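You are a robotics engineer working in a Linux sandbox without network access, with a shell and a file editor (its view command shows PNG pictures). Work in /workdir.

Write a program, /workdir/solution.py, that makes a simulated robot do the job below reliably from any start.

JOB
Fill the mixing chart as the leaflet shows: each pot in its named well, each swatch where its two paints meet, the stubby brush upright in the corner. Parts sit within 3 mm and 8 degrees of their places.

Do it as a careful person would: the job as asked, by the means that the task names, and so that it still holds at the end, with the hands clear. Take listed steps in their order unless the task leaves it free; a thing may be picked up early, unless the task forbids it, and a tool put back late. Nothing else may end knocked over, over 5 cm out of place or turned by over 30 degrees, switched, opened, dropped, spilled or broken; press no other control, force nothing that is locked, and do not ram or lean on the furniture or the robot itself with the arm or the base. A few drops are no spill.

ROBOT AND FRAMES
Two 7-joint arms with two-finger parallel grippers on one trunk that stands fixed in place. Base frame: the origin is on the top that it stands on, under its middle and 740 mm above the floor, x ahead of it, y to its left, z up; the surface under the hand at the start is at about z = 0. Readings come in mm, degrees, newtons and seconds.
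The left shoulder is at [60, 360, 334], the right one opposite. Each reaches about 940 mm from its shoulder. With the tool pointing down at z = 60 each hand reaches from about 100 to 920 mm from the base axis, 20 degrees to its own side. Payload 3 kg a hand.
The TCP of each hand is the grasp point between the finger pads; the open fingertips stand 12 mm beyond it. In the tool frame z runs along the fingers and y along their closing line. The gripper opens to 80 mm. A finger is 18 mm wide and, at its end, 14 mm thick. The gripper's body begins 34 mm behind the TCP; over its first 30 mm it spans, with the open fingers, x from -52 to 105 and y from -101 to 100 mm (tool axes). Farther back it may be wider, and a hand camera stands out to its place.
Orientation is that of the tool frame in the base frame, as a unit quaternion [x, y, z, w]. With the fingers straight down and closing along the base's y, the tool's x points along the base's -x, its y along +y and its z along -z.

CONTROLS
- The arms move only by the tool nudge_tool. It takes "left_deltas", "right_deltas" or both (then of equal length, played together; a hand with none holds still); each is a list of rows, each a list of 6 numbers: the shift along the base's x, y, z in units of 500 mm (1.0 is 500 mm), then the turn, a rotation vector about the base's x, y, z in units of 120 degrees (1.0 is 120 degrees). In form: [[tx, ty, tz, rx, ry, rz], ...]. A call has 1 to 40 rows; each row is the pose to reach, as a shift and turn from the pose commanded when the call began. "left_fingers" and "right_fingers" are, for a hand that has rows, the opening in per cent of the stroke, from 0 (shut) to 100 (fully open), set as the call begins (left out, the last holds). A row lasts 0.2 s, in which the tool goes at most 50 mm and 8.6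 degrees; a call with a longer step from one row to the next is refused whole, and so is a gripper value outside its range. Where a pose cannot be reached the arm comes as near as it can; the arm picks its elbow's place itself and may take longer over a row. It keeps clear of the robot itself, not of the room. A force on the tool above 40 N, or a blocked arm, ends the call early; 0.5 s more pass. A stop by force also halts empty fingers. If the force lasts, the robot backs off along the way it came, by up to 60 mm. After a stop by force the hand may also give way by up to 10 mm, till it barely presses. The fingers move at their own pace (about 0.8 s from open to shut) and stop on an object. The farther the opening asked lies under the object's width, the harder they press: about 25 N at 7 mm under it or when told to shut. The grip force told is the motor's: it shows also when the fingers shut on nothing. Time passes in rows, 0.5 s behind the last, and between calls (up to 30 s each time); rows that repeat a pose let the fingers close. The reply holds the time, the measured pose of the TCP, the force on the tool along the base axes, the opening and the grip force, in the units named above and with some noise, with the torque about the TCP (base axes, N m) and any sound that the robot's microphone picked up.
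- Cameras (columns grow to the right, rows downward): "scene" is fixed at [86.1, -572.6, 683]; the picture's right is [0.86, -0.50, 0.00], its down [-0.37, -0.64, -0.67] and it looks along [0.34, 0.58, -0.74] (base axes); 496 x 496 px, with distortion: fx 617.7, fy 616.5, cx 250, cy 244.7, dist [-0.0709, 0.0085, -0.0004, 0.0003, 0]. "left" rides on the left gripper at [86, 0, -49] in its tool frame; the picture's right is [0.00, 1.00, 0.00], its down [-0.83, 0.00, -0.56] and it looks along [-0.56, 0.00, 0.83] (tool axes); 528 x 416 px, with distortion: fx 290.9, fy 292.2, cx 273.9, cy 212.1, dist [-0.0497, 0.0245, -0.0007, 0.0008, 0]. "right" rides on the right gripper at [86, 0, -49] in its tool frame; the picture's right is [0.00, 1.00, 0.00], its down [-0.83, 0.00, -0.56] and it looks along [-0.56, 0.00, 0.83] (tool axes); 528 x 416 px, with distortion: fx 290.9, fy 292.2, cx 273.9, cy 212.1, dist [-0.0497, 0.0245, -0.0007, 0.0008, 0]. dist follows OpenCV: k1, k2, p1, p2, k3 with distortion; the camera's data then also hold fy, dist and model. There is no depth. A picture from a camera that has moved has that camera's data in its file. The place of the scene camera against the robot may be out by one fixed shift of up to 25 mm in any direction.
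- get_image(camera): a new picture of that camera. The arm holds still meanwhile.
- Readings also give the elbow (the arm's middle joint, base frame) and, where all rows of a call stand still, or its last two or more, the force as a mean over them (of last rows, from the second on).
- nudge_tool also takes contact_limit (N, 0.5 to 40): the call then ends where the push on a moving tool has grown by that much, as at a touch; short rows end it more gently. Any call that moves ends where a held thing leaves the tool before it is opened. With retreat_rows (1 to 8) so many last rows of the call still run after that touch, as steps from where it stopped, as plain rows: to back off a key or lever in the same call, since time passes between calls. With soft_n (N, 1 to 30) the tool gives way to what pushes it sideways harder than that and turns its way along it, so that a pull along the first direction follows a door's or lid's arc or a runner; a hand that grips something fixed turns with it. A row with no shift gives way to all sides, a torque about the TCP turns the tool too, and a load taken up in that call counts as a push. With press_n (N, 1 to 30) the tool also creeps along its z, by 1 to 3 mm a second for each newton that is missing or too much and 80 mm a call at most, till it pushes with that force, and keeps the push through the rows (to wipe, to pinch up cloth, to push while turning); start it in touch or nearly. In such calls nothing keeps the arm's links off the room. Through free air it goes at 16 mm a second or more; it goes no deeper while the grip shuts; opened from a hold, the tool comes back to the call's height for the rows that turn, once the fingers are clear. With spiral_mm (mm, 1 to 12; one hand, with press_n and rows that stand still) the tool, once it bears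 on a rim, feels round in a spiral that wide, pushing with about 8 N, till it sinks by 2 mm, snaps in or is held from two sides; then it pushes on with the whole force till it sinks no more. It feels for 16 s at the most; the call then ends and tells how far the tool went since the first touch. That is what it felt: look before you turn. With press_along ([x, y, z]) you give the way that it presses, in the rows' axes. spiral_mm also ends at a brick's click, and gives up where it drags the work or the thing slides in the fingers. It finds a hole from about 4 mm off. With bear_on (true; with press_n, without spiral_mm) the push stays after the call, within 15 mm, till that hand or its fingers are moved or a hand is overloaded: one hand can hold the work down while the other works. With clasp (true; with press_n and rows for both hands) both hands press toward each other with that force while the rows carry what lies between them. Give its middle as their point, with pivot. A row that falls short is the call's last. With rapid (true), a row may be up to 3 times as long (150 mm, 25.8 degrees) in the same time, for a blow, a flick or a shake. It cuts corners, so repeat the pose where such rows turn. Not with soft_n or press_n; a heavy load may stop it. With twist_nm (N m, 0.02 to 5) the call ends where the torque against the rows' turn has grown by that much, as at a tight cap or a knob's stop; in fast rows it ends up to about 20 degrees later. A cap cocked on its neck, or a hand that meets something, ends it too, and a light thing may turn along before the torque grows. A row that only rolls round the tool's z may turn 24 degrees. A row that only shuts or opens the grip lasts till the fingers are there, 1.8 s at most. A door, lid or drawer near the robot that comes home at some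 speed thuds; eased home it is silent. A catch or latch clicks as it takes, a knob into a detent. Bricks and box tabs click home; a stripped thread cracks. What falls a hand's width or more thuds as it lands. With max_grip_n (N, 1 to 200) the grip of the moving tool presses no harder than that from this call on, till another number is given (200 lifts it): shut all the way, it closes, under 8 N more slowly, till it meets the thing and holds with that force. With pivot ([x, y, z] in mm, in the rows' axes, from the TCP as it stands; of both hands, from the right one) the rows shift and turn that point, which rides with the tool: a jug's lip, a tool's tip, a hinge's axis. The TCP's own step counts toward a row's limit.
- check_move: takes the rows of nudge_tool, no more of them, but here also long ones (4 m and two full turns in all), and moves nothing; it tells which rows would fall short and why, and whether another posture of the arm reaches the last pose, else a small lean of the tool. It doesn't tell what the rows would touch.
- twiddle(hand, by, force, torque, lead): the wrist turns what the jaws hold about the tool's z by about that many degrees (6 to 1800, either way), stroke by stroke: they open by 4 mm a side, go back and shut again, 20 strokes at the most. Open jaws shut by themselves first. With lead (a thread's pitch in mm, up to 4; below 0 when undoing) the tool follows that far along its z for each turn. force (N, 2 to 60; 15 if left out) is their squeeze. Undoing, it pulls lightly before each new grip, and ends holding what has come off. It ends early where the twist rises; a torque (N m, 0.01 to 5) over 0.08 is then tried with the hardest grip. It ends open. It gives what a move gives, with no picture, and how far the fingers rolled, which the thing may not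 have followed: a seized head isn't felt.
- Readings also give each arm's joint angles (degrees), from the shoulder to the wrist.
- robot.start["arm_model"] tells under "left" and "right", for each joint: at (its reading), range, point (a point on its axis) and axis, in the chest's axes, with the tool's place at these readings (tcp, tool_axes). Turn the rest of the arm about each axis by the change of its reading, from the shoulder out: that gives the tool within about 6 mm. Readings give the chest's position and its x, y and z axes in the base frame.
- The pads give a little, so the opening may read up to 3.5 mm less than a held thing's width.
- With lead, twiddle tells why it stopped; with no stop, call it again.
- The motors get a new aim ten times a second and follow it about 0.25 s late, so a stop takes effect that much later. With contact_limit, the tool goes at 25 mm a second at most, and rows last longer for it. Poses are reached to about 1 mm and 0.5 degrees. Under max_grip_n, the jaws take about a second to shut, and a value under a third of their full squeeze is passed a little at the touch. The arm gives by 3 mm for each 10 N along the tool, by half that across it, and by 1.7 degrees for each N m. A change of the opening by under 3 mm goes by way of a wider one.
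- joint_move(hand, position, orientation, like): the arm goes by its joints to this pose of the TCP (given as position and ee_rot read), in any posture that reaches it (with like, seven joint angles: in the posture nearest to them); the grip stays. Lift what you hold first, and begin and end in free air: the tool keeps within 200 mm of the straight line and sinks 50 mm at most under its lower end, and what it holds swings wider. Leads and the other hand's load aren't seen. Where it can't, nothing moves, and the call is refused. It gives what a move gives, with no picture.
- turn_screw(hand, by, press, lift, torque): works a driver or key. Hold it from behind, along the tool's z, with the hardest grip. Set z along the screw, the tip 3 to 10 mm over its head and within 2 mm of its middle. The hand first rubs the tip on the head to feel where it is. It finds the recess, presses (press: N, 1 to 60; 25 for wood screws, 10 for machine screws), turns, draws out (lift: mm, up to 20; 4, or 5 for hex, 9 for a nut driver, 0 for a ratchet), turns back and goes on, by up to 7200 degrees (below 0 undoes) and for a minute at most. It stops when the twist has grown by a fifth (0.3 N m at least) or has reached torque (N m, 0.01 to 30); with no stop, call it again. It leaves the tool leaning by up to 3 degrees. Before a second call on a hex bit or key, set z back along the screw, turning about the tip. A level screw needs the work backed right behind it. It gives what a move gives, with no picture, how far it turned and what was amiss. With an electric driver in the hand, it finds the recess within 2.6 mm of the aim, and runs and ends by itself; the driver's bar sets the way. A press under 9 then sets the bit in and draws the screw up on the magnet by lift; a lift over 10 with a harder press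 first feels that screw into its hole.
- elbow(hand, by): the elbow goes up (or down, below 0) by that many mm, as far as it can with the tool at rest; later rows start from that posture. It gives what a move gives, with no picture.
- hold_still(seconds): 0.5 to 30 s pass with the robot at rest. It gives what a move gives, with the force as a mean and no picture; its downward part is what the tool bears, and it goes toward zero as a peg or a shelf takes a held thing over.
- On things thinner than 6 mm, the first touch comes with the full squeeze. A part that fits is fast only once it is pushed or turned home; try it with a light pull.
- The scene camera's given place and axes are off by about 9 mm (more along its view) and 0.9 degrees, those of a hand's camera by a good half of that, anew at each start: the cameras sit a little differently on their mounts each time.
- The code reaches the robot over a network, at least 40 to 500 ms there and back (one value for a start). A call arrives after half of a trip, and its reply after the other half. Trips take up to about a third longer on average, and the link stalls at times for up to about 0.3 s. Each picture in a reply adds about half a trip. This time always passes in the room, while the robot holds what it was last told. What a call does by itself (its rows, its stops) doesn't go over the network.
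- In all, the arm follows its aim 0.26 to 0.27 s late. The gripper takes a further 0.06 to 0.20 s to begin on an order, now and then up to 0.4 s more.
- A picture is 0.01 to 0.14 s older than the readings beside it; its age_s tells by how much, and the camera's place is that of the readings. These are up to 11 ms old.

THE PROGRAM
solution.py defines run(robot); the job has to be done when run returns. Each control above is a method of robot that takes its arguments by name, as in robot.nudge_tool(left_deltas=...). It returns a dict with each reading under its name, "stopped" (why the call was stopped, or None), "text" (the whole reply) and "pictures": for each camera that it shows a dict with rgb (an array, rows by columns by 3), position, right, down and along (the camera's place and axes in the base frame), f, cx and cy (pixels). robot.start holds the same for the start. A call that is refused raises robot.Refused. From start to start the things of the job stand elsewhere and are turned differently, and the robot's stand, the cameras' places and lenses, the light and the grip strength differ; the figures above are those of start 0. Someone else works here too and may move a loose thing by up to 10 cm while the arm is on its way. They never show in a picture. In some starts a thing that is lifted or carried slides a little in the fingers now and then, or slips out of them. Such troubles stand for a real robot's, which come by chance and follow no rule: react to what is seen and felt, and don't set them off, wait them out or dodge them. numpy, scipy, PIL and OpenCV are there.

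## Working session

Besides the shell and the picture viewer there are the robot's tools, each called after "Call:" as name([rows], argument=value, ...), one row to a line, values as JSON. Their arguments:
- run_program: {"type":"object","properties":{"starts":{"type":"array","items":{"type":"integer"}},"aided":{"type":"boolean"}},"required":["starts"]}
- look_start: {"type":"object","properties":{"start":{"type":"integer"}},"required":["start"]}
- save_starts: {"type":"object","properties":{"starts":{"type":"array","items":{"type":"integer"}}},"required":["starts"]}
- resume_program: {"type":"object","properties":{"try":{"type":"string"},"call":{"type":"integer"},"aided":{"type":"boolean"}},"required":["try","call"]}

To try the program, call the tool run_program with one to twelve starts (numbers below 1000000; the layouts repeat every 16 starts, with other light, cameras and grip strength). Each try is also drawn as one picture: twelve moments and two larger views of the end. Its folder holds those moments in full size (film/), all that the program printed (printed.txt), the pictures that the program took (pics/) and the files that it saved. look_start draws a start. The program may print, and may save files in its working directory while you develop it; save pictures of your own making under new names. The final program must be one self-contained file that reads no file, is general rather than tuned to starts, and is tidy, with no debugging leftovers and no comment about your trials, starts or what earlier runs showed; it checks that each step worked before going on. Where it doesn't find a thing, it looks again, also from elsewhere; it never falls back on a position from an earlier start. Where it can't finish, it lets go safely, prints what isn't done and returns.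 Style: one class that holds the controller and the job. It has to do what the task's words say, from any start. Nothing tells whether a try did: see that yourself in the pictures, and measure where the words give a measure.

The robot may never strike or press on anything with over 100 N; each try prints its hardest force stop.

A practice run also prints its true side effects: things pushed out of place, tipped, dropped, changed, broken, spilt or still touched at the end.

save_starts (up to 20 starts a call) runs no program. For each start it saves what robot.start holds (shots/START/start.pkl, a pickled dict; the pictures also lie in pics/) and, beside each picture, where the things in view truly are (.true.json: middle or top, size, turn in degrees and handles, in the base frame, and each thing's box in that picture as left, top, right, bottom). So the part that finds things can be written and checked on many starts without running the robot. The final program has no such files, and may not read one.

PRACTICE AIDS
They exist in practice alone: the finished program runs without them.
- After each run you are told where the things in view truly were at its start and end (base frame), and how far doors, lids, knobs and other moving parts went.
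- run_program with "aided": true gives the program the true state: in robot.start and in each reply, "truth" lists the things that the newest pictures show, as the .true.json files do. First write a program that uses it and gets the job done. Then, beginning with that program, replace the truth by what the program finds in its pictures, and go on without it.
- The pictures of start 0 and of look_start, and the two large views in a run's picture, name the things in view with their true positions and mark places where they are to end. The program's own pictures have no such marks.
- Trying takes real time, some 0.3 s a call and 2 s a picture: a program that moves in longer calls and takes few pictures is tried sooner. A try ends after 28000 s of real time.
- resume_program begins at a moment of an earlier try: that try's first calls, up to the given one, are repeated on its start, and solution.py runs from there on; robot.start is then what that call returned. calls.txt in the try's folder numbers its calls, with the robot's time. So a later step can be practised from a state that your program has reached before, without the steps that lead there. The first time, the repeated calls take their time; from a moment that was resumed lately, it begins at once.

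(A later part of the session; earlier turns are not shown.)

```bash
cd /workdir && ls && cat build.sh && wc -l src/* && cat src/a_head.py src/b_init.py
```

```text
__pycache__
build.sh
dev
mont.py
pics
runs
shots
solution.py
src
start0
#!/bin/bash
cd /workdir/src; cat [a-y]_*.py z_${1:-debug}.py > ../solution.py; python3 -m py_compile ../solution.py && wc -l ../solution.py
  114 src/a_head.py
   16 src/b_init.py
  230 src/c_vision.py
  157 src/d_world.py
  238 src/e_motion.py
  280 src/f_job.py
   60 src/z_debug.py
    2 src/z_final.py
 1097 total
"""Fills the paint mixing chart with two arms, guided by the cameras on the hands.

Lengths are in mm and angles in degrees. A frame is a 4 x 4 pose, in the base frame unless its name says otherwise.
"""
from itertools import product
from types import SimpleNamespace as Record

import cv2
import numpy as np
from numpy.linalg import inv, norm
from scipy.optimize import least_squares, linear_sum_assignment
from scipy.sparse.csgraph import dijkstra
from scipy.spatial.transform import Rotation

HANDS = {"left": 1, "right": -1}
UP = np.array([0.0, 0.0, 1.0])
DOWN = np.diag([-1.0, 1.0, -1.0, 1.0])
STROKE, HOVER = 80.0, 50.0

# The chart's frame lies in the middle of its top, with x to the reader's right and y away from the reader.
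BOARD = np.array([320.0, 228.0, 23.0])
DEPTH, PLAY = 8.0, 1.15
COLUMNS, ROWS, CORNER = (-62, 0, 62, 124), (18, -32, -82), (-125, 70)
LEAFLET, LEAN = (420.0, 297.0), 30.0

# A part's frame lies in its middle, with z up. Round parts are drawn by rings (height, radius).
SIZE = {"swatch": np.array([44.0, 22.0, 20.0]), "pot": np.array([30.0, 30.0, 35.0]),
        "brush": np.array([20.0, 20.0, 80.0])}
RINGS = {"pot": ((1, 14.0), (27, 14.5), (35, 15.0)), "brush": ((1, 9.3), (45, 9.6), (60, 9.0), (80, 9.2))}
FOOT = 4.5
GRIP_HEIGHT = {"swatch": 21.5, "pot": 26.0, "brush": 53.0}

# The leaflet's steps: kind, place on the chart, and colour in linear light against the table's.
PARTS = {
    "yellow pot": ("pot", (COLUMNS[0], CORNER[1]), (4.4, 2.35, 0.01)),
    "magenta pot": ("pot", (COLUMNS[1], CORNER[1]), (3.6, 0.1, 1.15)),
    "green pot": ("pot", (COLUMNS[2], CORNER[1]), (0.01, 0.92, 0.26)),
    "black pot": ("pot", (COLUMNS[3], CORNER[1]), (0.02, 0.02, 0.02)),
    "white pot": ("pot", (CORNER[0], ROWS[0]), (3.9, 3.8, 3.6)),
    "blue pot": ("pot", (CORNER[0], ROWS[1]), (0.01, 0.48, 2.9)),
    "red pot": ("pot", (CORNER[0], ROWS[2]), (3.8, 0.06, 0.01)),
    "cream swatch": ("swatch", (COLUMNS[0], ROWS[0]), (3.7, 2.95, 1.25)),
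    "pale pink swatch": ("swatch", (COLUMNS[1], ROWS[0]), (3.75, 1.75, 2.35)),
    "mint swatch": ("swatch", (COLUMNS[2], ROWS[0]), (1.07, 2.6, 1.67)),
    "grey swatch": ("swatch", (COLUMNS[3], ROWS[0]), (0.95, 0.96, 1.03)),
    "leaf green swatch": ("swatch", (COLUMNS[0], ROWS[1]), (0.24, 1.4, 0.03)),
    "violet swatch": ("swatch", (COLUMNS[1], ROWS[1]), (0.63, 0.12, 1.62)),
    "teal swatch": ("swatch", (COLUMNS[2], ROWS[1]), (0.01, 1.16, 1.3)),
    "navy swatch": ("swatch", (COLUMNS[3], ROWS[1]), (0.02, 0.1, 0.6)),
    "orange swatch": ("swatch", (COLUMNS[0], ROWS[2]), (3.8, 0.8, 0.02)),
    "crimson swatch": ("swatch", (COLUMNS[1], ROWS[2]), (2.9, 0.03, 0.25)),
    "brown swatch": ("swatch", (COLUMNS[2], ROWS[2]), (1.07, 0.36, 0.02)),
    "maroon swatch": ("swatch", (COLUMNS[3], ROWS[2]), (0.52, 0.01, 0.04)),
    "brush": ("brush", CORNER, (2.4, 1.15, 0.08)),
}
PAINT, WOOD, LID, STEEL, BRISTLE = (np.nan,) * 3, (1.7, 0.95, 0.3), (3.3, 3.2, 2.9), (1.1, 1.1, 1.1), (2.2, 1.45, 0.45)


def pose(place=(0, 0, 0), yaw=0, pitch=0, roll=0):
    """Frames from places and angles; arrays give a stack of them."""
    angles = np.stack(np.broadcast_arrays(yaw, pitch, roll), -1)
    frame = np.tile(np.eye(4), np.broadcast_shapes(np.shape(place)[:-1], angles.shape[:-1]) + (1, 1))
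    frame[..., :3, :3] = Rotation.from_euler("ZYX", angles, degrees=True).as_matrix()
    frame[..., :3, 3] = place
    return frame


def apply(frame, points):
    return np.asarray(points, float) @ np.swapaxes(frame[..., :3, :3], -1, -2) + frame[..., None, :3, 3]


def moved(frame, step):
    """The frame shifted by step[:3] and turned about its own origin by the rotation vector step[3:]."""
    result = frame.copy()
    result[:3, :3] = Rotation.from_rotvec(step[3:], degrees=True).as_matrix() @ frame[:3, :3]
    result[:3, 3] += step[:3]
    return result


def between(start, end):
    """The step that moves one frame into the other."""
    turn = Rotation.from_matrix(end[..., :3, :3] @ np.swapaxes(start[..., :3, :3], -1, -2))
    return np.concatenate([end[..., :3, 3] - start[..., :3, 3], turn.as_rotvec(degrees=True)], -1)


def raised(frame, height):
    return pose(UP * height) @ frame


def bearing(vector):
    return np.degrees(np.arctan2(vector[1], vector[0]))


def unit(vectors):
    return vectors / (norm(vectors, axis=-1, keepdims=True) + 1e-12)


def grid(*axes):
    return np.stack(np.meshgrid(*axes, indexing="ij"), -1).reshape(-1, len(axes)).astype(float)


def span(reach, step):
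    return np.arange(-reach, reach + step / 2, step)


def solid(frame, size, radius=0.0, pad=0.0):
    """A box whose upright edges are rounded by radius, to be kept clear of by pad."""
    return Record(frame=frame, half=np.asarray(size, float) / 2, radius=radius, pad=pad)


def block(low, high, **shape):
    return solid(pose(np.add(low, high) / 2), np.subtract(high, low), **shape)


class MixingChart:
    """Sees the table, plans the arms' moves and fills the chart in the leaflet's order."""

    def __init__(self, robot):
        self.robot = robot
        self.state = dict(robot.start)
        self.models = {hand: {key: np.array(value, float) for key, value in robot.start["arm_model"][hand].items()}
                       for hand in HANDS}
        self.shapes, self.skins = self.draw_shapes(), self.draw_skins()
        self.fix = {hand: pose() for hand in HANDS}
        self.camera = inv(self.tool("right")) @ self.develop("right", robot.start["pictures"]["right"]).mount
        self.board = self.leaflet = None
        self.walls, self.table_edge = [680.0, 540.0], -700.0
        self.frames, self.placed = {}, set()
        self.active = self.load = None
```

```bash
cd /workdir && cat src/c_vision.py
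```

```text
    # ---- Pictures and edge models ----

    @staticmethod
    def draw_shapes():
        """Edge samples of each shape: point, tangent and the normals of the two faces that meet there."""
        axes = np.eye(3)

        def rectangle(middle, size, gap, face=None):
            rows = []
            for i, side in product((0, 1), (-1, 1)):
                count = round(size[1 - i] / gap)
                for share in (np.arange(count) + 0.5) / count - 0.5:
                    point = middle + axes[i] * side * size[i] / 2 + axes[1 - i] * share * size[1 - i]
                    rows.append((point, axes[1 - i], axes[i] * side, axes[i] * side if face is None else face))
            return rows

        def circle(middle, radius, gap, face=None):
            turns = np.linspace(0, 2 * np.pi, round(2 * np.pi * radius / gap), endpoint=False)
            outs = np.c_[np.cos(turns), np.sin(turns), 0 * turns]
            return [(middle + radius * out, np.cross(UP, out), out, out if face is None else face) for out in outs]

        size = SIZE["swatch"]
        shapes = {"swatch": [], "pot": [], "brush": [], "board": rectangle(0 * UP, BOARD, 12)}
        for height, face in ((0, -UP), (FOOT, None), (size[2], UP)):
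            shapes["swatch"] += rectangle(UP * (height - size[2] / 2), size, 3.6, face)
        for x, y, z in product((-1, 1), (-1, 1), (-0.5, -0.1, 0.3, 0.7)):
            shapes["swatch"].append((size / 2 * (x, y, z), UP, axes[0] * x, axes[1] * y))
        for kind, rings in RINGS.items():
            for (height, radius), face in zip(rings, [-UP] + [None] * (len(rings) - 2) + [UP]):
                shapes[kind] += circle(UP * (height - SIZE[kind][2] / 2), radius, 3.2, face)
        for kind, place, _ in PARTS.values():
            middle, hole = np.array([*place, 0.0]), SIZE[kind] + PLAY
            shapes["board"] += circle(middle, hole[0] / 2, 5) if kind in RINGS else rectangle(middle, hole, 6)
        shapes["leaflet"] = rectangle(np.array([0, LEAFLET[1] / 2, 0]), LEAFLET, 8)
        shapes["wall"] = [(axes[0] * x, axes[0], UP, UP) for x in span(400, 10)]
        shapes = {kind: np.array(rows).transpose(1, 0, 2) for kind, rows in shapes.items()}
        shapes["board"][2:] = shapes["leaflet"][2:] = UP
        return shapes

    @staticmethod
    def draw_skins():
        """Surface samples of each part: point, normal and colour."""
        size, skins = SIZE["swatch"], {"swatch": [], "pot": [], "brush": []}
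        for x, y in grid((-0.3, 0, 0.3), (-0.25, 0, 0.25)):
            for kind, top, bottom in (("swatch", PAINT, WOOD), ("pot", PAINT, PAINT), ("brush", BRISTLE, PAINT)):
                skins[kind] += [(SIZE[kind] * (x, y, 0.5), UP, top), (SIZE[kind] * (x, y, -0.5), -UP, bottom)]
        for out, share in product(pose(yaw=np.arange(4) * 90)[:, :3, 0], (-0.3, 0, 0.3)):
            for height, colour in ((FOOT / 2, WOOD), (10, PAINT), (16, PAINT)):
                point = size * (out / 2 + np.cross(UP, out) * share - UP / 2) + UP * height
                skins["swatch"].append((point, out, colour))
        bands = {"pot": {6: PAINT, 13: PAINT, 21: PAINT, 31: LID},
                 "brush": {8: PAINT, 22: PAINT, 37: PAINT, 52: STEEL, 66: BRISTLE, 74: BRISTLE}}
        for kind, out in product(bands, pose(yaw=np.arange(12) * 30)[:, :3, 0]):
            for height, colour in bands[kind].items():
                skins[kind].append((SIZE[kind] * (out * 0.48 - UP / 2) + UP * height, out, colour))
        return {kind: np.array(rows).transpose(1, 0, 2) for kind, rows in skins.items()}

    def outline(self, kind, frames, eye):
        """For a stack of frames: the shape's edge points, their tangents, and which of them face the eye."""
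        points, tangents, one, other = self.shapes[kind]
        eyes = apply(inv(frames), [eye])
        sight = unit(eyes - points)
        facing = np.maximum((sight * one).sum(-1), (sight * other).sum(-1)) > 0.1
        points, tangents = (np.broadcast_to(a, sight.shape) for a in (points, tangents))
        if kind in RINGS:
            heights, sides = grid(np.arange(2, SIZE[kind][2], 3.2), (-1, 1)).T
            radii, away = np.interp(heights, *np.transpose(RINGS[kind])), norm(eyes[..., :2], axis=-1)
            turns = np.arctan2(eyes[..., 1], eyes[..., 0]) + sides * np.arccos(np.minimum(radii / away, 1))
            limb = np.stack([radii * np.cos(turns), radii * np.sin(turns),
                             0 * turns + heights - SIZE[kind][2] / 2], -1)
            points, tangents = np.hstack([points, limb]), np.hstack([tangents, 0 * limb + UP])
            facing = np.hstack([facing, away > radii + 0.2 * abs(eyes[..., 2])])
        return apply(frames, points), tangents @ frames[:, :3, :3].transpose(0, 2, 1), facing

    def develop(self, hand, picture):
        """A picture as a view: undistorted, in linear light, with the camera's frame and the fingers before it."""
        lens = np.array([[picture["f"], 0, picture["cx"] - 0.5], [0, picture["fy"], picture["cy"] - 0.5], [0, 0, 1]])
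        light = (picture["rgb"].astype(np.float32) / 255) ** 2.2
        maps = cv2.initUndistortRectifyMap(lens, np.array(picture["dist"]), None, lens, light.shape[1::-1], cv2.CV_32F)
        light = cv2.GaussianBlur(cv2.remap(light, *maps, cv2.INTER_CUBIC, borderMode=cv2.BORDER_REPLICATE), (0, 0), 0.6)
        mount = pose(picture["position"])
        mount[:3, :3] = Rotation.from_matrix(np.c_[picture["right"], picture["down"], picture["along"]]).as_matrix()
        tool, width = self.tool(hand), self.state[hand + "_width"]
        fingers = [solid(tool @ pose((0, side * (width / 2 + out), z)), size) for side in (-1, 1)
                   for out, z, size in ((7, 1, (20, 15, 24)), (16, -22, (24, 26, 26)))]
        return Record(hand=hand, light=np.maximum(light, 0), lens=lens, mount=mount, frame=mount @ self.fix[hand],
                      fingers=fingers, dark=0.05 * float(np.median(light)), fields={})

    @staticmethod
    def project(view, points):
        rays = (points - view.frame[:3, 3]) @ view.frame[:3, :3] @ view.lens.T
        return rays[..., :2] / np.maximum(rays[..., 2:], 1.0)

    @staticmethod
    def sample(image, pixels):
        pixels = pixels.astype(np.float32)
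        return cv2.remap(image, pixels[..., 0], pixels[..., 1], cv2.INTER_LINEAR)

    def visible(self, view, points, solids):
        """Which points lie within the picture with none of the solids or fingers in the line of sight."""
        flat, bodies, eye = points.reshape(-1, 3), solids + view.fingers, view.frame[:3, 3]
        frames, halves = np.array([body.frame for body in bodies]), np.array([body.half for body in bodies])
        eyes = ((eye - frames[:, None, :3, 3]) @ frames[:, :3, :3])[:, 0]

        def hidden(targets, which, slack):
            rays = frames[which, :3, :3].transpose(0, 2, 1) @ (targets - eye).T + 1e-9
            middle, half = -eyes[which, :, None] / rays, (halves[which, :, None] + slack) / abs(rays)
            enter, leave = (middle - half).max(1), (middle + half).min(1)
            return (enter < leave) & (enter < 0.998) & (leave > 0)

        centre = flat.mean(0, keepdims=True)
        near = hidden(centre, slice(None), norm(flat - centre, axis=1).max() + 1)[:, 0]
        (u, v), (height, width) = self.project(view, flat).T, view.light.shape[:2]
        shown = (u > 5) & (u < width - 6) & (v > 5) & (v < height - 6) & ~hidden(flat, near, 0).any(0)
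        return shown.reshape(points.shape[:-1])

    def trace(self, view, kind, frames, solids):
        """The shape's edges in the picture: points, pixels, normals there, and which of them can be seen."""
        points, tangents, facing = self.outline(kind, frames, view.frame[:3, 3])
        pixels = self.project(view, points)
        normals = unit((self.project(view, points + 0.1 * tangents) - pixels) @ [[0, 1], [-1, 0]])
        return points, pixels, normals, facing & self.visible(view, points, solids)

    @staticmethod
    def edge_field(view, scale):
        """Edge directions as vectors of double angle: 1 long on a clear edge, fading over about scale pixels."""
        if scale not in view.fields:
            image = cv2.GaussianBlur(np.log(view.light + view.dark), (0, 0), 0.3 * scale)
            down, right = np.array(np.gradient(image, axis=(0, 1))) * np.sqrt(scale)
            thin = cv2.Canny((1000 * right).astype(np.int16), (1000 * down).astype(np.int16), 35, 50, L2gradient=True)
            field = np.dstack([(right ** 2 - down ** 2).sum(-1), 2 * (right * down).sum(-1)])
            field *= (thin > 0)[..., None] / (norm(field, axis=-1, keepdims=True) + 0.08 ** 2)
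            field = cv2.GaussianBlur(field.astype(np.float32), (0, 0), scale) * (2.8 * scale)
            view.fields[scale] = field / np.maximum(norm(field, axis=-1, keepdims=True), 1)
        return view.fields[scale]

    def support(self, kind, frames, views, solids, shifts=np.zeros((1, 3)), grain=1.0):
        """How well the views bear out each frame at each shift (0 to 1), and how many edge samples each one shows."""
        total, count = np.zeros((len(frames), len(shifts))), np.zeros((len(frames), 1))
        for view in views:
            _, pixels, normals, shown = self.trace(view, kind, frames, solids)
            middle = frames[:, :3, 3].mean(0)
            offsets = (self.project(view, middle + shifts) - self.project(view, middle)).astype(np.float32)
            scale = grain * view.lens[0, 0] / norm(middle - view.frame[:3, 3])
            field = self.edge_field(view, max(1, round(2 * scale) / 2))
            doubled = np.stack([normals[..., 0] ** 2 - normals[..., 1] ** 2, 2 * normals.prod(-1)], -1)
            for i in np.flatnonzero(shown.any(1)):
                u, v = pixels[i, shown[i]].T.astype(np.float32)
                found = cv2.remap(field, offsets[:, :1] + u, offsets[:, 1:] + v, cv2.INTER_LINEAR)
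                total[i] += found.reshape(len(shifts), -1) @ doubled[i, shown[i]].ravel().astype(np.float32)
            count[:, 0] += shown.sum(1)
        return total / (count + 5), count

    def search(self, kind, frames, views, solids, shifts, grain=1.0):
        """The best supported of all the frames at all the shifts, and its support."""
        scores, _ = self.support(kind, frames, views, solids, shifts, grain)
        i, j = np.unravel_index(scores.argmax(), scores.shape)
        return pose(shifts[j]) @ frames[i], scores[i, j]

    def match_edges(self, view, kind, frame, solids, reach):
        """Per edge sample: its point, pixels of offset per mm it moves, the offset to the edge seen, and a weight."""
        points, pixels, normals, shown = (a[0] for a in self.trace(view, kind, frame[None], solids))
        if not shown.any():
            return np.zeros((0, 3)), np.zeros((0, 3)), np.zeros(0), np.zeros(0)
        points, pixels, normals = points[shown], pixels[shown], normals[shown]
        reach = max(1.5, round(reach * view.lens[0, 0] / norm(frame[:3, 3] - view.frame[:3, 3])))
        steps = span(reach + 1, 0.5)
        light = self.sample(view.light, pixels[:, None] + steps[:, None] * normals[:, None])
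        slope = norm((light[:, 2:] - light[:, :-2]) / (light.mean(1, keepdims=True) + view.dark), axis=-1)
        before, here, after = slope[:, :-2], slope[:, 1:-1], slope[:, 2:]
        peaks = (here >= before) & (here > after)
        merit = peaks * here / (here + 0.3) * np.exp(-(steps[2:-2] / reach) ** 2)
        offsets = steps[2:-2] + 0.25 * (before - after) / np.minimum(before - 2 * here + after, -1e-9)
        best = np.arange(len(points)), merit.argmax(1)
        rates = np.c_[normals, -(normals * pixels).sum(1)] @ view.lens @ view.frame[:3, :3].T
        rates /= ((points - view.frame[:3, 3]) @ view.frame[:3, 2])[:, None]
        return points, rates, (peaks * offsets)[best], (peaks * here ** 2 / (here ** 2 + 0.1 ** 2))[best]

    @staticmethod
    def lever(points, rates, origin):
        """Pixels of offset for each part of a step about the origin."""
        return np.c_[rates, np.radians(np.cross(points - origin, rates))]

    @staticmethod
    def solve(rates, offsets, weights, prior, drift, width):
        """A robust least-squares step, drawn back by the prior toward where the fit began."""
        step = np.zeros(len(prior))
        for _ in range(4):
            weighted = rates.T * weights / (1 + ((offsets - rates @ step) / width) ** 2)
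            step = np.linalg.solve(weighted @ rates + prior, weighted @ offsets - prior @ drift)
        return step

    def fit(self, kind, start, views, solids, spread=(9, 9, 0.01, 0.01, 0.01, 20), axes=np.eye(3)):
        """Fits a shape to the edges seen; spread says how free it is along and about the axes."""
        turn = np.kron(np.eye(2), axes)
        prior, frame = turn @ np.diag(np.power(spread, -2.0)) @ turn.T, start
        for reach in (3, 2, 1.5, 1, 0.7, 0.7):
            matches = [self.match_edges(view, kind, frame, solids, reach) for view in views]
            points, rates, offsets, weights = (np.concatenate(a) for a in zip(*matches))
            rates = self.lever(points, rates, frame[:3, 3])
            frame = moved(frame, self.solve(rates, offsets, weights, prior, between(start, frame), 0.7 * reach))
        return frame, self.support(kind, frame[None], views, solids)[0].item()

    def spot_board(self, view, near, reach, turn):
        """The board's frame as one view shows it, sought around a guess, or None."""
        frames = near @ pose(yaw=span(turn, 2))
        frame, _ = self.search("board", frames, [view], [], grid(span(reach, 4), span(reach, 4), 0), grain=3)
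        for _ in range(3):
            frame, support = self.fit("board", frame, [view], [], (30, 30, 15, 2, 2, 10))
        return frame if support > 0.6 else None

    def calibrate(self, sightings):
        """Finds the board and the error of each camera's mount from (view, board as seen in it) pairs."""
        corners = grid((-1, 1), (-1, 1), 0) * BOARD / 3
        guess = pose(self.board[:3, 3], bearing(self.board[:3, 0]))
        eyes = [(view, apply(inv(view.frame) @ seen, corners)) for view, seen in sightings]

        def unpack(x):
            fixes = {hand: moved(pose(), step) for hand, step in zip(HANDS, x[4:].reshape(2, 6))}
            return guess @ pose(x[:3], x[3]), fixes

        def misfit(x):
            board, fixes = unpack(x)
            gaps = [apply(view.mount @ fixes[view.hand], seen) - apply(board, corners) for view, seen in eyes]
            return np.r_[np.ravel(gaps), x * np.r_[0, 0, 0.1, 0, np.tile(np.repeat([0.02, 0.2], 3), 2)]]

        self.board, self.fix = unpack(least_squares(misfit, np.zeros(16), loss="soft_l1", f_scale=0.3).x)
        for view, _ in sightings:
            view.frame = view.mount @ self.fix[view.hand]
```

```bash
cd /workdir && cat src/d_world.py
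```

```text
    # ---- What stands where ----

    def fixtures(self):
        """The room and the robot's own stand, with the leaflet and the board once they are found."""
        solids = [block((-2000, -2000, -100), (2000, 2000, 0)),
                  block((self.walls[0], -2000, 0), (3000, 2000, 2000), pad=3),
                  block((-2000, self.walls[1], 0), (2000, 3000, 2000), pad=8),
                  block((-50, -50, 0), (50, 50, 90), radius=50, pad=4),
                  block((-100, -28, 85), (74, 28, 132), pad=4),
                  solid(pose((-55, 0, 475), pitch=-9), (36, 36, 720), radius=18, pad=10)]
        for y in (model["point"][0][1] for model in self.models.values()):
            solids += [block((-94, y - 96, 0), (134, y + 96, 28), radius=72, pad=2),
                       block((-80, y - 72, 0), (130, y + 72, 140), radius=70, pad=2),
                       block((-5, y - 65, 140), (125, y + 65, 400), radius=65, pad=2)]
        if self.leaflet is not None:
            solids.append(solid(self.leaflet @ pose((0, LEAFLET[1] / 2, -75)), (*LEAFLET, 150), pad=6))
        else:
            solids.append(block((400, -2000, 0), (3000, 2000, 285)))
        if self.board is not None:
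            solids.append(solid(raised(self.board, -BOARD[2] / 2), BOARD))
        return solids

    def solids(self, but=None):
        """The fixtures and all known parts except one."""
        return self.fixtures() + [self.body_of(name, frame) for name, frame in self.frames.items() if name != but]

    @staticmethod
    def body_of(name, frame):
        kind = PARTS[name][0]
        return solid(frame, SIZE[kind], SIZE[kind][0] / 2 * (kind in RINGS), pad=1.5)

    def over_board(self, points, border=0.0):
        local = apply(inv(self.board), points)
        return (abs(local[..., :2]) < BOARD[:2] / 2 + border).all(-1)

    def table_points(self, gap):
        points = grid(np.arange(30, self.walls[0] - 10, gap), np.arange(self.walls[1] - 20, -700, -gap), 0)
        return points[points[:, 1] > self.table_edge]

    def colour_costs(self, kind, frames, views, solids):
        """How ill each name's colours suit each frame, whatever the shade and the sheen; 0 is a perfect match."""
        names = [name for name in PARTS if PARTS[name][0] == kind]
        points, normals, colours = self.skins[kind]
        colours = np.where(np.isnan(colours), np.array([PARTS[name][2] for name in names])[:, None], colours)
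        shade, sheen = grid(span(2.5, 0.5), (0, 0.04, 0.1, 0.2, 0.35)).T
        total, count = np.zeros((len(names), len(frames))), np.full(len(frames), 1e-6)
        for view in views:
            table = self.table_points(25)
            table = table[self.visible(view, table + UP, solids)]
            table = table[np.argsort(norm(table - frames[0, :3, 3], axis=1))[:80]]
            if len(table) < 10:
                continue
            grey = np.median(self.sample(view.light, self.project(view, table[None]))[0], 0)
            for i, frame in enumerate(frames):
                spots, outs = apply(frame, points), normals @ frame[:3, :3].T
                facing = (unit(view.frame[:3, 3] - spots) * outs).sum(1)
                use = (facing > 0.3) & self.visible(view, spots, solids)
                if use.any():
                    seen = self.sample(view.light, self.project(view, spots[None, use]))[0] / grey
                    level = np.maximum(outs[use, 2:], 0)
                    gain = (0.4 + 0.6 * level) * np.exp(shade * (0.4 - 0.25 * level))
                    expected = colours[:, use, None] * gain[..., None] + sheen[:, None]
                    misfit = (np.log((expected + 0.1) / (seen[:, None] + 0.1)) ** 2).sum(-1) / 0.15 ** 2
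                    total[:, i] += np.log1p((misfit + 0.5 * shade ** 2 + 3 * sheen).min(-1)) @ facing[use]
                    count[i] += facing[use].sum()
        return dict(zip(names, (total + 9e-6) / count))

    @staticmethod
    def rests():
        """The ways a part can rest on a level face, as far as its outline tells them apart."""
        return [("swatch", pose(UP * 10, np.arange(0, 180, 10))), ("pot", pose([UP * 17.5])),
                ("brush", pose([UP * 40])), ("swatch", pose(UP * 22, np.arange(0, 180, 15), 90)),
                ("pot", pose(UP * 15, np.arange(0, 180, 12), 90)), ("brush", pose(UP * 10, np.arange(0, 180, 6), 90))]

    def identify(self, kind, frame, views, solids):
        """Fits a part near a frame, tells by its colours which way up it is, and rates how sure the find is."""
        frame, _ = self.fit(kind, frame, views, solids)
        flips = np.arange(4) * 90 if kind == "swatch" else np.array([0, 180])
        frames = frame @ pose(roll=flips)
        frames[:, 2, 3] += (abs(frames[:, 2, :3]) - abs(frame[2, :3])) @ SIZE[kind] / 2
        costs = self.colour_costs(kind, frames, views, solids)
        least = np.min(list(costs.values()), 0)
        best = np.argmin(least + 0.25 * (frames[:, 2, 2] < 0.9))
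        frame, support = self.fit(kind, frames[best], views, solids)
        return [Record(name=name, frame=frame, merit=support - 0.15 * cost[best] - 0.05 * (frame[2, 2] < 0.9))
                for name, cost in costs.items() if cost[best] < min(least[best] + 0.6, 3.2)]

    def views_of(self, point, views, solids, count):
        probes = point + grid((-12, 12), (-12, 12), 0)
        shown = [self.visible(view, probes, solids).mean() for view in views]
        order = np.argsort([norm(view.frame[:3, 3] - point) * (2 - share) for view, share in zip(views, shown)])
        return [views[i] for i in order if shown[i] > 0][:count]

    def clutter(self, tile, views):
        """How much outline that is neither known nor a straight line the views show around a point of the table."""
        solids = [solid(body.frame, 2 * body.half + 6) for body in self.solids()]
        probes, amounts = tile + grid(span(30, 2), span(30, 2), 15), []
        for view in self.views_of(tile + UP * 20, views, self.fixtures(), 2):
            field = self.sample(self.edge_field(view, 1), self.project(view, probes[None]))[0]
            field *= self.visible(view, probes, solids)[:, None]
            amounts.append(norm(field, axis=1).mean() - norm(field.mean(0)))
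        return max(amounts, default=0)

    def has_room(self, kind, frame):
        return self.distance(apply(frame, self.skins[kind][0] * 0.6), self.solids()).min() > 0

    def scan(self, views, tiles):
        """Looks for parts on the table within the given tiles, and adds those that are not yet known."""
        shifts, finds = grid(span(21, 3), span(21, 3), 0), []

        def accept(least):
            for find in sorted(finds, key=lambda entry: -entry.merit):
                if find.merit > least and find.name not in self.frames and self.has_room(PARTS[find.name][0], find.frame):
                    self.frames[find.name] = find.frame

        amounts = np.array([self.clutter(tile, views) for tile in tiles])
        for tile in tiles[np.argsort(-amounts)[:np.count_nonzero(amounts > 0.04)]]:
            wanted = {PARTS[name][0] for name in PARTS if name not in self.frames}
            if wanted and self.clutter(tile, views) > 0.04:
                solids = self.solids()
                seen = self.views_of(tile + UP * 20, views, solids, 3)
                for kind, frames in (rest for rest in self.rests() if rest[0] in wanted):
                    frame, support = self.search(kind, pose(tile) @ frames, seen[:2], solids, shifts, grain=1.7)
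                    if support > 0.3 and self.has_room(kind, frame):
                        finds += self.identify(kind, frame, seen, solids)
                accept(0.45)
        accept(0.1)

    @staticmethod
    def distance(points, solids):
        """From each point to the nearest of the solids, less its pad."""
        nearest = np.full(points.shape[:-1], np.inf)
        for body in solids:
            local = abs((points - body.frame[:3, 3]) @ body.frame[:3, :3]) - body.half
            x, y, z = local[..., 0] + body.radius, local[..., 1] + body.radius, local[..., 2]
            flat = np.hypot(np.maximum(x, 0), np.maximum(y, 0)) + np.minimum(np.maximum(x, y), 0) - body.radius
            gap = np.hypot(np.maximum(flat, 0), np.maximum(z, 0)) + np.minimum(np.maximum(flat, z), 0)
            nearest = np.minimum(nearest, gap - body.pad)
        return nearest

    def spot_leaflet(self, views):
        """The leaflet's frame, sought behind the board, or None."""
        u, v, yaw = grid(span(168, 12), np.arange(120, 300, 9), span(12, 4)).T
        frames = raised(self.board, 5 - BOARD[2]) @ pose(np.c_[u, v, 0 * u], yaw, 0, 90 - LEAN)
        frame, _ = self.search("leaflet", frames, views, [], np.zeros((1, 3)), grain=7)
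        frames = pose(frame[:3, 3], span(3, 1)) @ pose(-frame[:3, 3]) @ frame
        frame, _ = self.search("leaflet", frames, views, [], grid(span(14, 2), span(14, 2), 0), grain=3)
        frame, support = self.fit("leaflet", frame, views, [], (9, 9, 1, 1, 1, 3))
        return frame if support > 0.45 else None

    def spot_line(self, views, frames):
        """The first of the frames at which a long straight edge runs along the table, or None."""
        solids = self.fixtures()[3:]
        support = self.support("wall", frames, views, solids, grain=3)[0][:, 0]
        found = np.flatnonzero(support > max(0.2, 0.6 * support.max()))
        return frames[found[0], :3, 3] if len(found) else None
```

```bash
cd /workdir && cat src/e_motion.py
```

```text
    # ---- Arms ----

    def call(self, control, **arguments):
        """Runs one control, keeps its readings and tells why it was stopped, if it was."""
        self.state.update(getattr(self.robot, control)(**arguments))
        if self.load:
            self.frames[self.load.name] = self.tool(self.active) @ self.load.grip
        return self.state["stopped"]

    def tool(self, hand):
        frame = pose(self.state[hand + "_position"])
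        frame[:3, :3] = Rotation.from_quat(self.state[hand + "_ee_rot"]).as_matrix()
        return frame

    def joints(self, hand):
        return np.array(self.state[hand + "_joint angles"], float)

    def forward(self, hand, joints):
        """For rows of joint angles: the tool's frames, and each joint's axis and a point on it."""
        model, axes, pivots = self.models[hand], [], []
        frames = pose(np.tile(self.state["chest position"], (len(joints), 1)))
        for axis, point, angle in zip(unit(model["axis"]), model["point"], np.radians(joints - model["at"]).T):
            axes.append(frames[:, :3, :3] @ axis)
            pivots.append(frames[:, :3, :3] @ point + frames[:, :3, 3])
            cross, angle = np.cross(np.eye(3), axis), angle[:, None, None]
            frames[:, :3, :3] = frames[:, :3, :3] @ (np.eye(3) + np.sin(angle) * cross
                                                     + (1 - np.cos(angle)) * (cross @ cross))
            frames[:, :3, 3] = pivots[-1] - frames[:, :3, :3] @ point
        tool = pose(model["tcp"])
        tool[:3, :3] = Rotation.from_matrix(model["tool_axes"].T).as_matrix()
        return frames @ tool, np.stack(axes, 1), np.stack(pivots, 1)

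    def inverse(self, hand, goals, seeds, rounds=30):
        """Joint angles that reach the goals, close to the seeds and off the limits, and which goals they do reach."""
        low, high = self.models[hand]["range"].T
        joints, scale = seeds.copy(), np.repeat([1 / 300, np.pi / 180], 3)
        for left in range(rounds, -1, -1):
            frames, axes, pivots = self.forward(hand, joints)
            errors = between(frames, goals) * scale
            if not left:
                return joints, norm(errors, axis=1) < 0.005
            rates = np.dstack([np.cross(axes, frames[:, None, :3, 3] - pivots) / 300, axes])
            ease = 0.15 * (seeds - joints) * [0, 0, 1, 0, 0.5, 0, 0]
            ease = np.radians(ease + 0.5 * (np.clip(joints, low + 20, high - 20) - joints)) * (left > 6)
            errors -= (ease[:, None] @ rates)[:, 0]
            spread = rates.transpose(0, 2, 1) @ rates + 1e-3 * np.eye(6)
            step = np.degrees((rates @ np.linalg.solve(spread, errors[..., None]))[..., 0] + ease)
            joints = np.clip(joints + step / np.maximum(1, abs(step).max(1, keepdims=True) / 25), low + 4, high - 4)

    def seeds(self, hand, goals, swing=0):
        """Elbow-up postures that face the goals, with the elbow swung aside and the hand turned their way."""
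        model, joints = self.models[hand], np.tile([0.0, 0, swing, 0, 0, 60, -45], (len(goals), 1))
        wrists = goals[:, :3, 3] - 207 * goals[:, :3, 2] - model["point"][0]
        joints[:, 0] = bearing(wrists.T) * np.sign(model["axis"][0, 2]) - swing
        joints[:, 1], joints[:, 3] = 10, 130
        frames, axes, _ = self.forward(hand, joints)
        twist = np.degrees(np.arctan2((np.cross(frames[:, :3, 1], goals[:, :3, 1]) * axes[:, 6]).sum(1),
                                      (frames[:, :3, 1] * goals[:, :3, 1]).sum(1)))
        joints[:, 6] += twist
        return joints

    def arm_spheres(self, hand, joints):
        """Middles and radii of balls that enclose the arm between shoulder and hand."""
        _, axes, pivots = self.forward(hand, joints)
        shoulder, upper, elbow, wrist = (pivots[:, i] for i in (1, 2, 3, 4))
        forearm = axes[:, 4] * np.sign(((elbow - wrist) * axes[:, 4]).sum(1, keepdims=True))
        balls = [(0.4 * shoulder + 0.6 * upper, 65), (0.1 * shoulder + 0.9 * upper, 70), (pivots[:, 6], 52)]
        balls += [(wrist + forearm * length, 62) for length in (0, 80, 160, 240, 320)]
        for side in (-1, 1):
            balls += [(elbow + side * 50 * axes[:, 3], 65), (wrist + side * 70 * axes[:, 5], 55),
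                      (wrist + side * 65 * axes[:, 5] + 90 * forearm, 45)]
        return np.stack([middle for middle, _ in balls], 1), np.array([radius for _, radius in balls])

    def hand_spheres(self, width, load=None):
        """Middles, in the tool's frame, and radii of balls on the hand, its camera and what it holds."""
        groups = [(grid((-7, 7), (-1, 1), z) * (1, width / 2 + out, 1), 2)
                  for z, out in ((10, 2), (10, 12), (-6, 2), (-6, 12.5), (-18, 19), (-28, 24))]
        groups += [(grid(span(18, 12), span(96, 16), -39), 5), (grid(0, span(78, 26), (-62, -98, -132)), 25),
                   (grid((-48, -32), (-12, 12), (-52, -84)), 4), (grid((40, 65), 0, -92), 12),
                   (grid(95, 0, -70), 23), (grid(0, 0, (-150, -195)), 46)]
        if load:
            kind = PARTS[load.name][0]
            hull = self.shapes[kind][0][::3]
            groups.append((apply(load.grip, hull - np.sign(hull) * 1.5), 0.5))
        return np.vstack([points for points, _ in groups]), np.concatenate([[r] * len(p) for p, r in groups])

    def other_arm(self, hand):
        """The other arm as solids, where it stands or, if it is out, where it will be parked."""
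        other, = set(HANDS) - {hand}
        joints = self.home(other)[1] if other == self.active else self.joints(other)
        middles, radii = self.arm_spheres(other, joints[None])
        wrist = solid(self.forward(other, joints[None])[0][0] @ pose((30, 0, -90)), (170, 205, 205), pad=10)
        return [wrist] + [solid(pose(p), [2 * r] * 3, r, pad=5) for p, r in zip(middles[0], radii)]

    def hand_room(self, frames, spheres, solids):
        return (self.distance(apply(frames, spheres[0]), solids) - spheres[1]).min(-1)

    def arm_room(self, hand, joints):
        middles, radii = self.arm_spheres(hand, joints)
        return (self.distance(middles, self.fixtures() + self.other_arm(hand)) - radii).min(-1)

    def postures(self, hand, goals, spheres, solids, lift=0.0):
        """For each goal of the tool: a cost (inf if it can't be had) and the joint angles lift above it."""
        costs, postures = np.full(len(goals), np.inf), np.zeros((len(goals), 7))
        low, high = self.models[hand]["range"].T
        room = np.min([self.hand_room(raised(goals, h), spheres, solids) for h in {0, lift / 2, lift}], 0)
        for swing in (0, -45, 45):
            todo = np.flatnonzero((room > 0) & (costs > 40))
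            if len(todo):
                lower, good = self.inverse(hand, goals[todo], self.seeds(hand, goals[todo], swing))
                upper, also = self.inverse(hand, raised(goals[todo], lift), lower, 6 if lift else 0)
                gap = np.minimum(self.arm_room(hand, lower), self.arm_room(hand, upper))
                strain = np.maximum(16 - np.minimum(lower - low, high - lower), 0).sum(1)
                cost = 3 * strain + np.maximum(20 - gap, 0) + 0.1 * abs(lower[:, 1:6] - (0, 0, 120, 0, 60)).sum(1)
                better = good & also & (gap > 0) & (cost < costs[todo])
                costs[todo[better]], postures[todo[better]] = cost[better], upper[better]
        return costs, postures

    def home(self, hand):
        """Where an arm waits, high over its own side: the tool's frame and the joint angles."""
        goal = pose([(340, 370 * HANDS[hand], 470)]) @ DOWN
        return goal[0], self.inverse(hand, goal, self.seeds(hand, goal))[0][0]

    def route(self, hand, goal, joints, barred):
        """Postures that lead to the goal by moves straight in the joints, as low and direct as is clear."""
        start, here = self.joints(hand), self.tool(hand)
        spheres = self.hand_spheres(self.state[hand + "_width"], self.load)
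        solids = self.solids(self.load and self.load.name) + self.other_arm(hand)

        def room(path):
            return np.minimum(self.hand_room(self.forward(hand, path)[0], spheres, solids), self.arm_room(hand, path))

        def clear(i, j):
            shares = np.linspace(0, 1, int(abs(nodes[j] - nodes[i]).max() / 1.5) + 3)[:, None]
            path = nodes[i] + shares * (nodes[j] - nodes[i])
            gaps, out = room(path), np.minimum(abs(path - start).max(1), abs(path - joints).max(1))
            return (gaps > np.minimum(least + 0.5 * out, 10)).all()

        nodes, least = np.array([start, joints]), min(room(np.array([start, joints])).min(), 0) - 1
        if (0, 1) not in barred and clear(0, 1):
            return [(1, joints)]
        shares, lifts, outs = grid((0, 0.5, 1), (0, 45, 120, 260), (0, 1)).T
        vias = np.array([moved(here, share * between(here, goal)) for share in shares])
        vias[:, :3, 3] += np.outer(lifts, UP) + np.outer(outs, (1, 1, 0)) * 0.4 * ((340, 0, 0) - vias[:, :3, 3])
        vias, good = self.inverse(hand, vias, start + shares[:, None] * (joints - start))
        vias = np.vstack([vias[good], self.home(hand)[1]])
        nodes = np.vstack([nodes, vias[room(vias) > 10]])
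        heights = self.forward(hand, nodes)[0][:, 2, 3]
        lengths = norm((nodes[:, None] - nodes) * (1, 1, 1, 1, 0.6, 0.6, 0.3), axis=-1) + 10
        lengths += 0.1 * np.maximum(heights[:, None], heights)
        for pair in barred | {(0, 1)}:
            lengths[pair] = 0
        checked = set()
        while True:
            before, chain = dijkstra(lengths, indices=0, return_predecessors=True)[1], [1]
            if before[1] < 0:
                raise RuntimeError("no clear way for the arm")
            while chain[0]:
                chain.insert(0, before[chain[0]])
            for pair in zip(chain, chain[1:]):
                if pair not in checked and not clear(*pair):
                    lengths[pair] = 0
                    break
                checked.add(pair)
            else:
                return [(i, nodes[i]) for i in chain[1:]]

    def travel(self, hand, goal, joints):
        """Takes the arm through free air to the goal; the other arm is parked first."""
        if self.active not in (None, hand):
            self.park(self.active)
        self.active, barred = hand, set()
        for _ in range(4):
            last = 0
            try:
                for node, target in self.route(hand, goal, joints, barred):
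                    start = self.joints(hand)
                    legs = int(abs(target - start)[:6].max() / 55) + 1
                    for leg in range(1, legs + 1):
                        like = start + (target - start) * leg / legs
                        frame = goal if (node, leg) == (1, legs) else self.forward(hand, like[None])[0][0]
                        if self.call("joint_move", hand=hand, position=frame[:3, 3].tolist(), like=like.tolist(),
                                     orientation=Rotation.from_matrix(frame[:3, :3]).as_quat().tolist()):
                            raise RuntimeError(f"stopped on the way: {self.state['stopped']}")
                        last = node if leg == legs else -1
                return
            except self.robot.Refused:
                barred = barred | {(0, node)} if last == 0 else set()
        raise RuntimeError("the arm refuses the way")

    def park(self, hand):
        self.travel(hand, *self.home(hand))
        self.active = None

    def rows(self, hand, goal, pace=25.0):
        step = between(self.tool(hand), goal)
        count = int(max(norm(step[:3]) / pace, norm(step[3:]) / 6)) + 1
        return np.outer(np.arange(1, count + 1) / count, step / np.repeat([500, 120], 3)).tolist()

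    def slide(self, hand, goal, width=None, **limits):
        """A short straight move of the tool; tells why it was stopped, if it was."""
        if width is not None:
            limits[hand + "_fingers"] = min(100.0, 100 * width / STROKE)
        return self.call("nudge_tool", **{hand + "_deltas": self.rows(hand, goal)}, **limits)

    def set_fingers(self, hand, width):
        self.call("nudge_tool", **{hand + "_deltas": [[0] * 6] * 3, hand + "_fingers": min(100.0, 100 * width / STROKE)})

    def settle(self, hand, goal, tolerance, tries):
        """Corrects the tool's pose until it is that close to the goal."""
        for _ in range(tries):
            error = between(self.tool(hand), goal)
            if norm(error * (1, 1, 0.4, 0.3, 0.3, 0.4)) < tolerance or self.slide(hand, goal):
                break

    def look(self, hand):
        self.call("hold_still", seconds=0.5)
        return self.develop(hand, self.robot.get_image(camera=hand)["pictures"][hand])

    def look_at(self, point, distance, yaw=0.0, slant=0.0, hand=None):
        """A view of the point from about that far, slanting from above toward the bearing yaw; None if none is had."""
        hand = hand or ("left" if point[1] > 150 else "right")
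        turns, slants, extras = grid(span(90, 30), span(30, 15), (0, 70, 140)).T
        cameras = pose(point, yaw + turns, -(slant + slants)) @ pose((0, 0, 0), 90, 0, 180)
        goals = cameras @ pose(np.outer(-distance - extras, UP)) @ inv(self.camera)
        order = np.argsort(abs(turns) / 30 + abs(slants) / 12 + extras / 50)
        for batch in np.split(order, [1, 12]):
            costs, postures = self.postures(hand, goals[batch], self.hand_spheres(STROKE + 30), self.solids())
            for i in np.flatnonzero(costs < 70)[:2]:
                try:
                    self.travel(hand, goals[batch[i]], postures[i])
                except RuntimeError:
                    continue
                if self.state[hand + "_width"] < STROKE - 5:
                    self.set_fingers(hand, STROKE)
                return [self.look(hand)]
        return []
```

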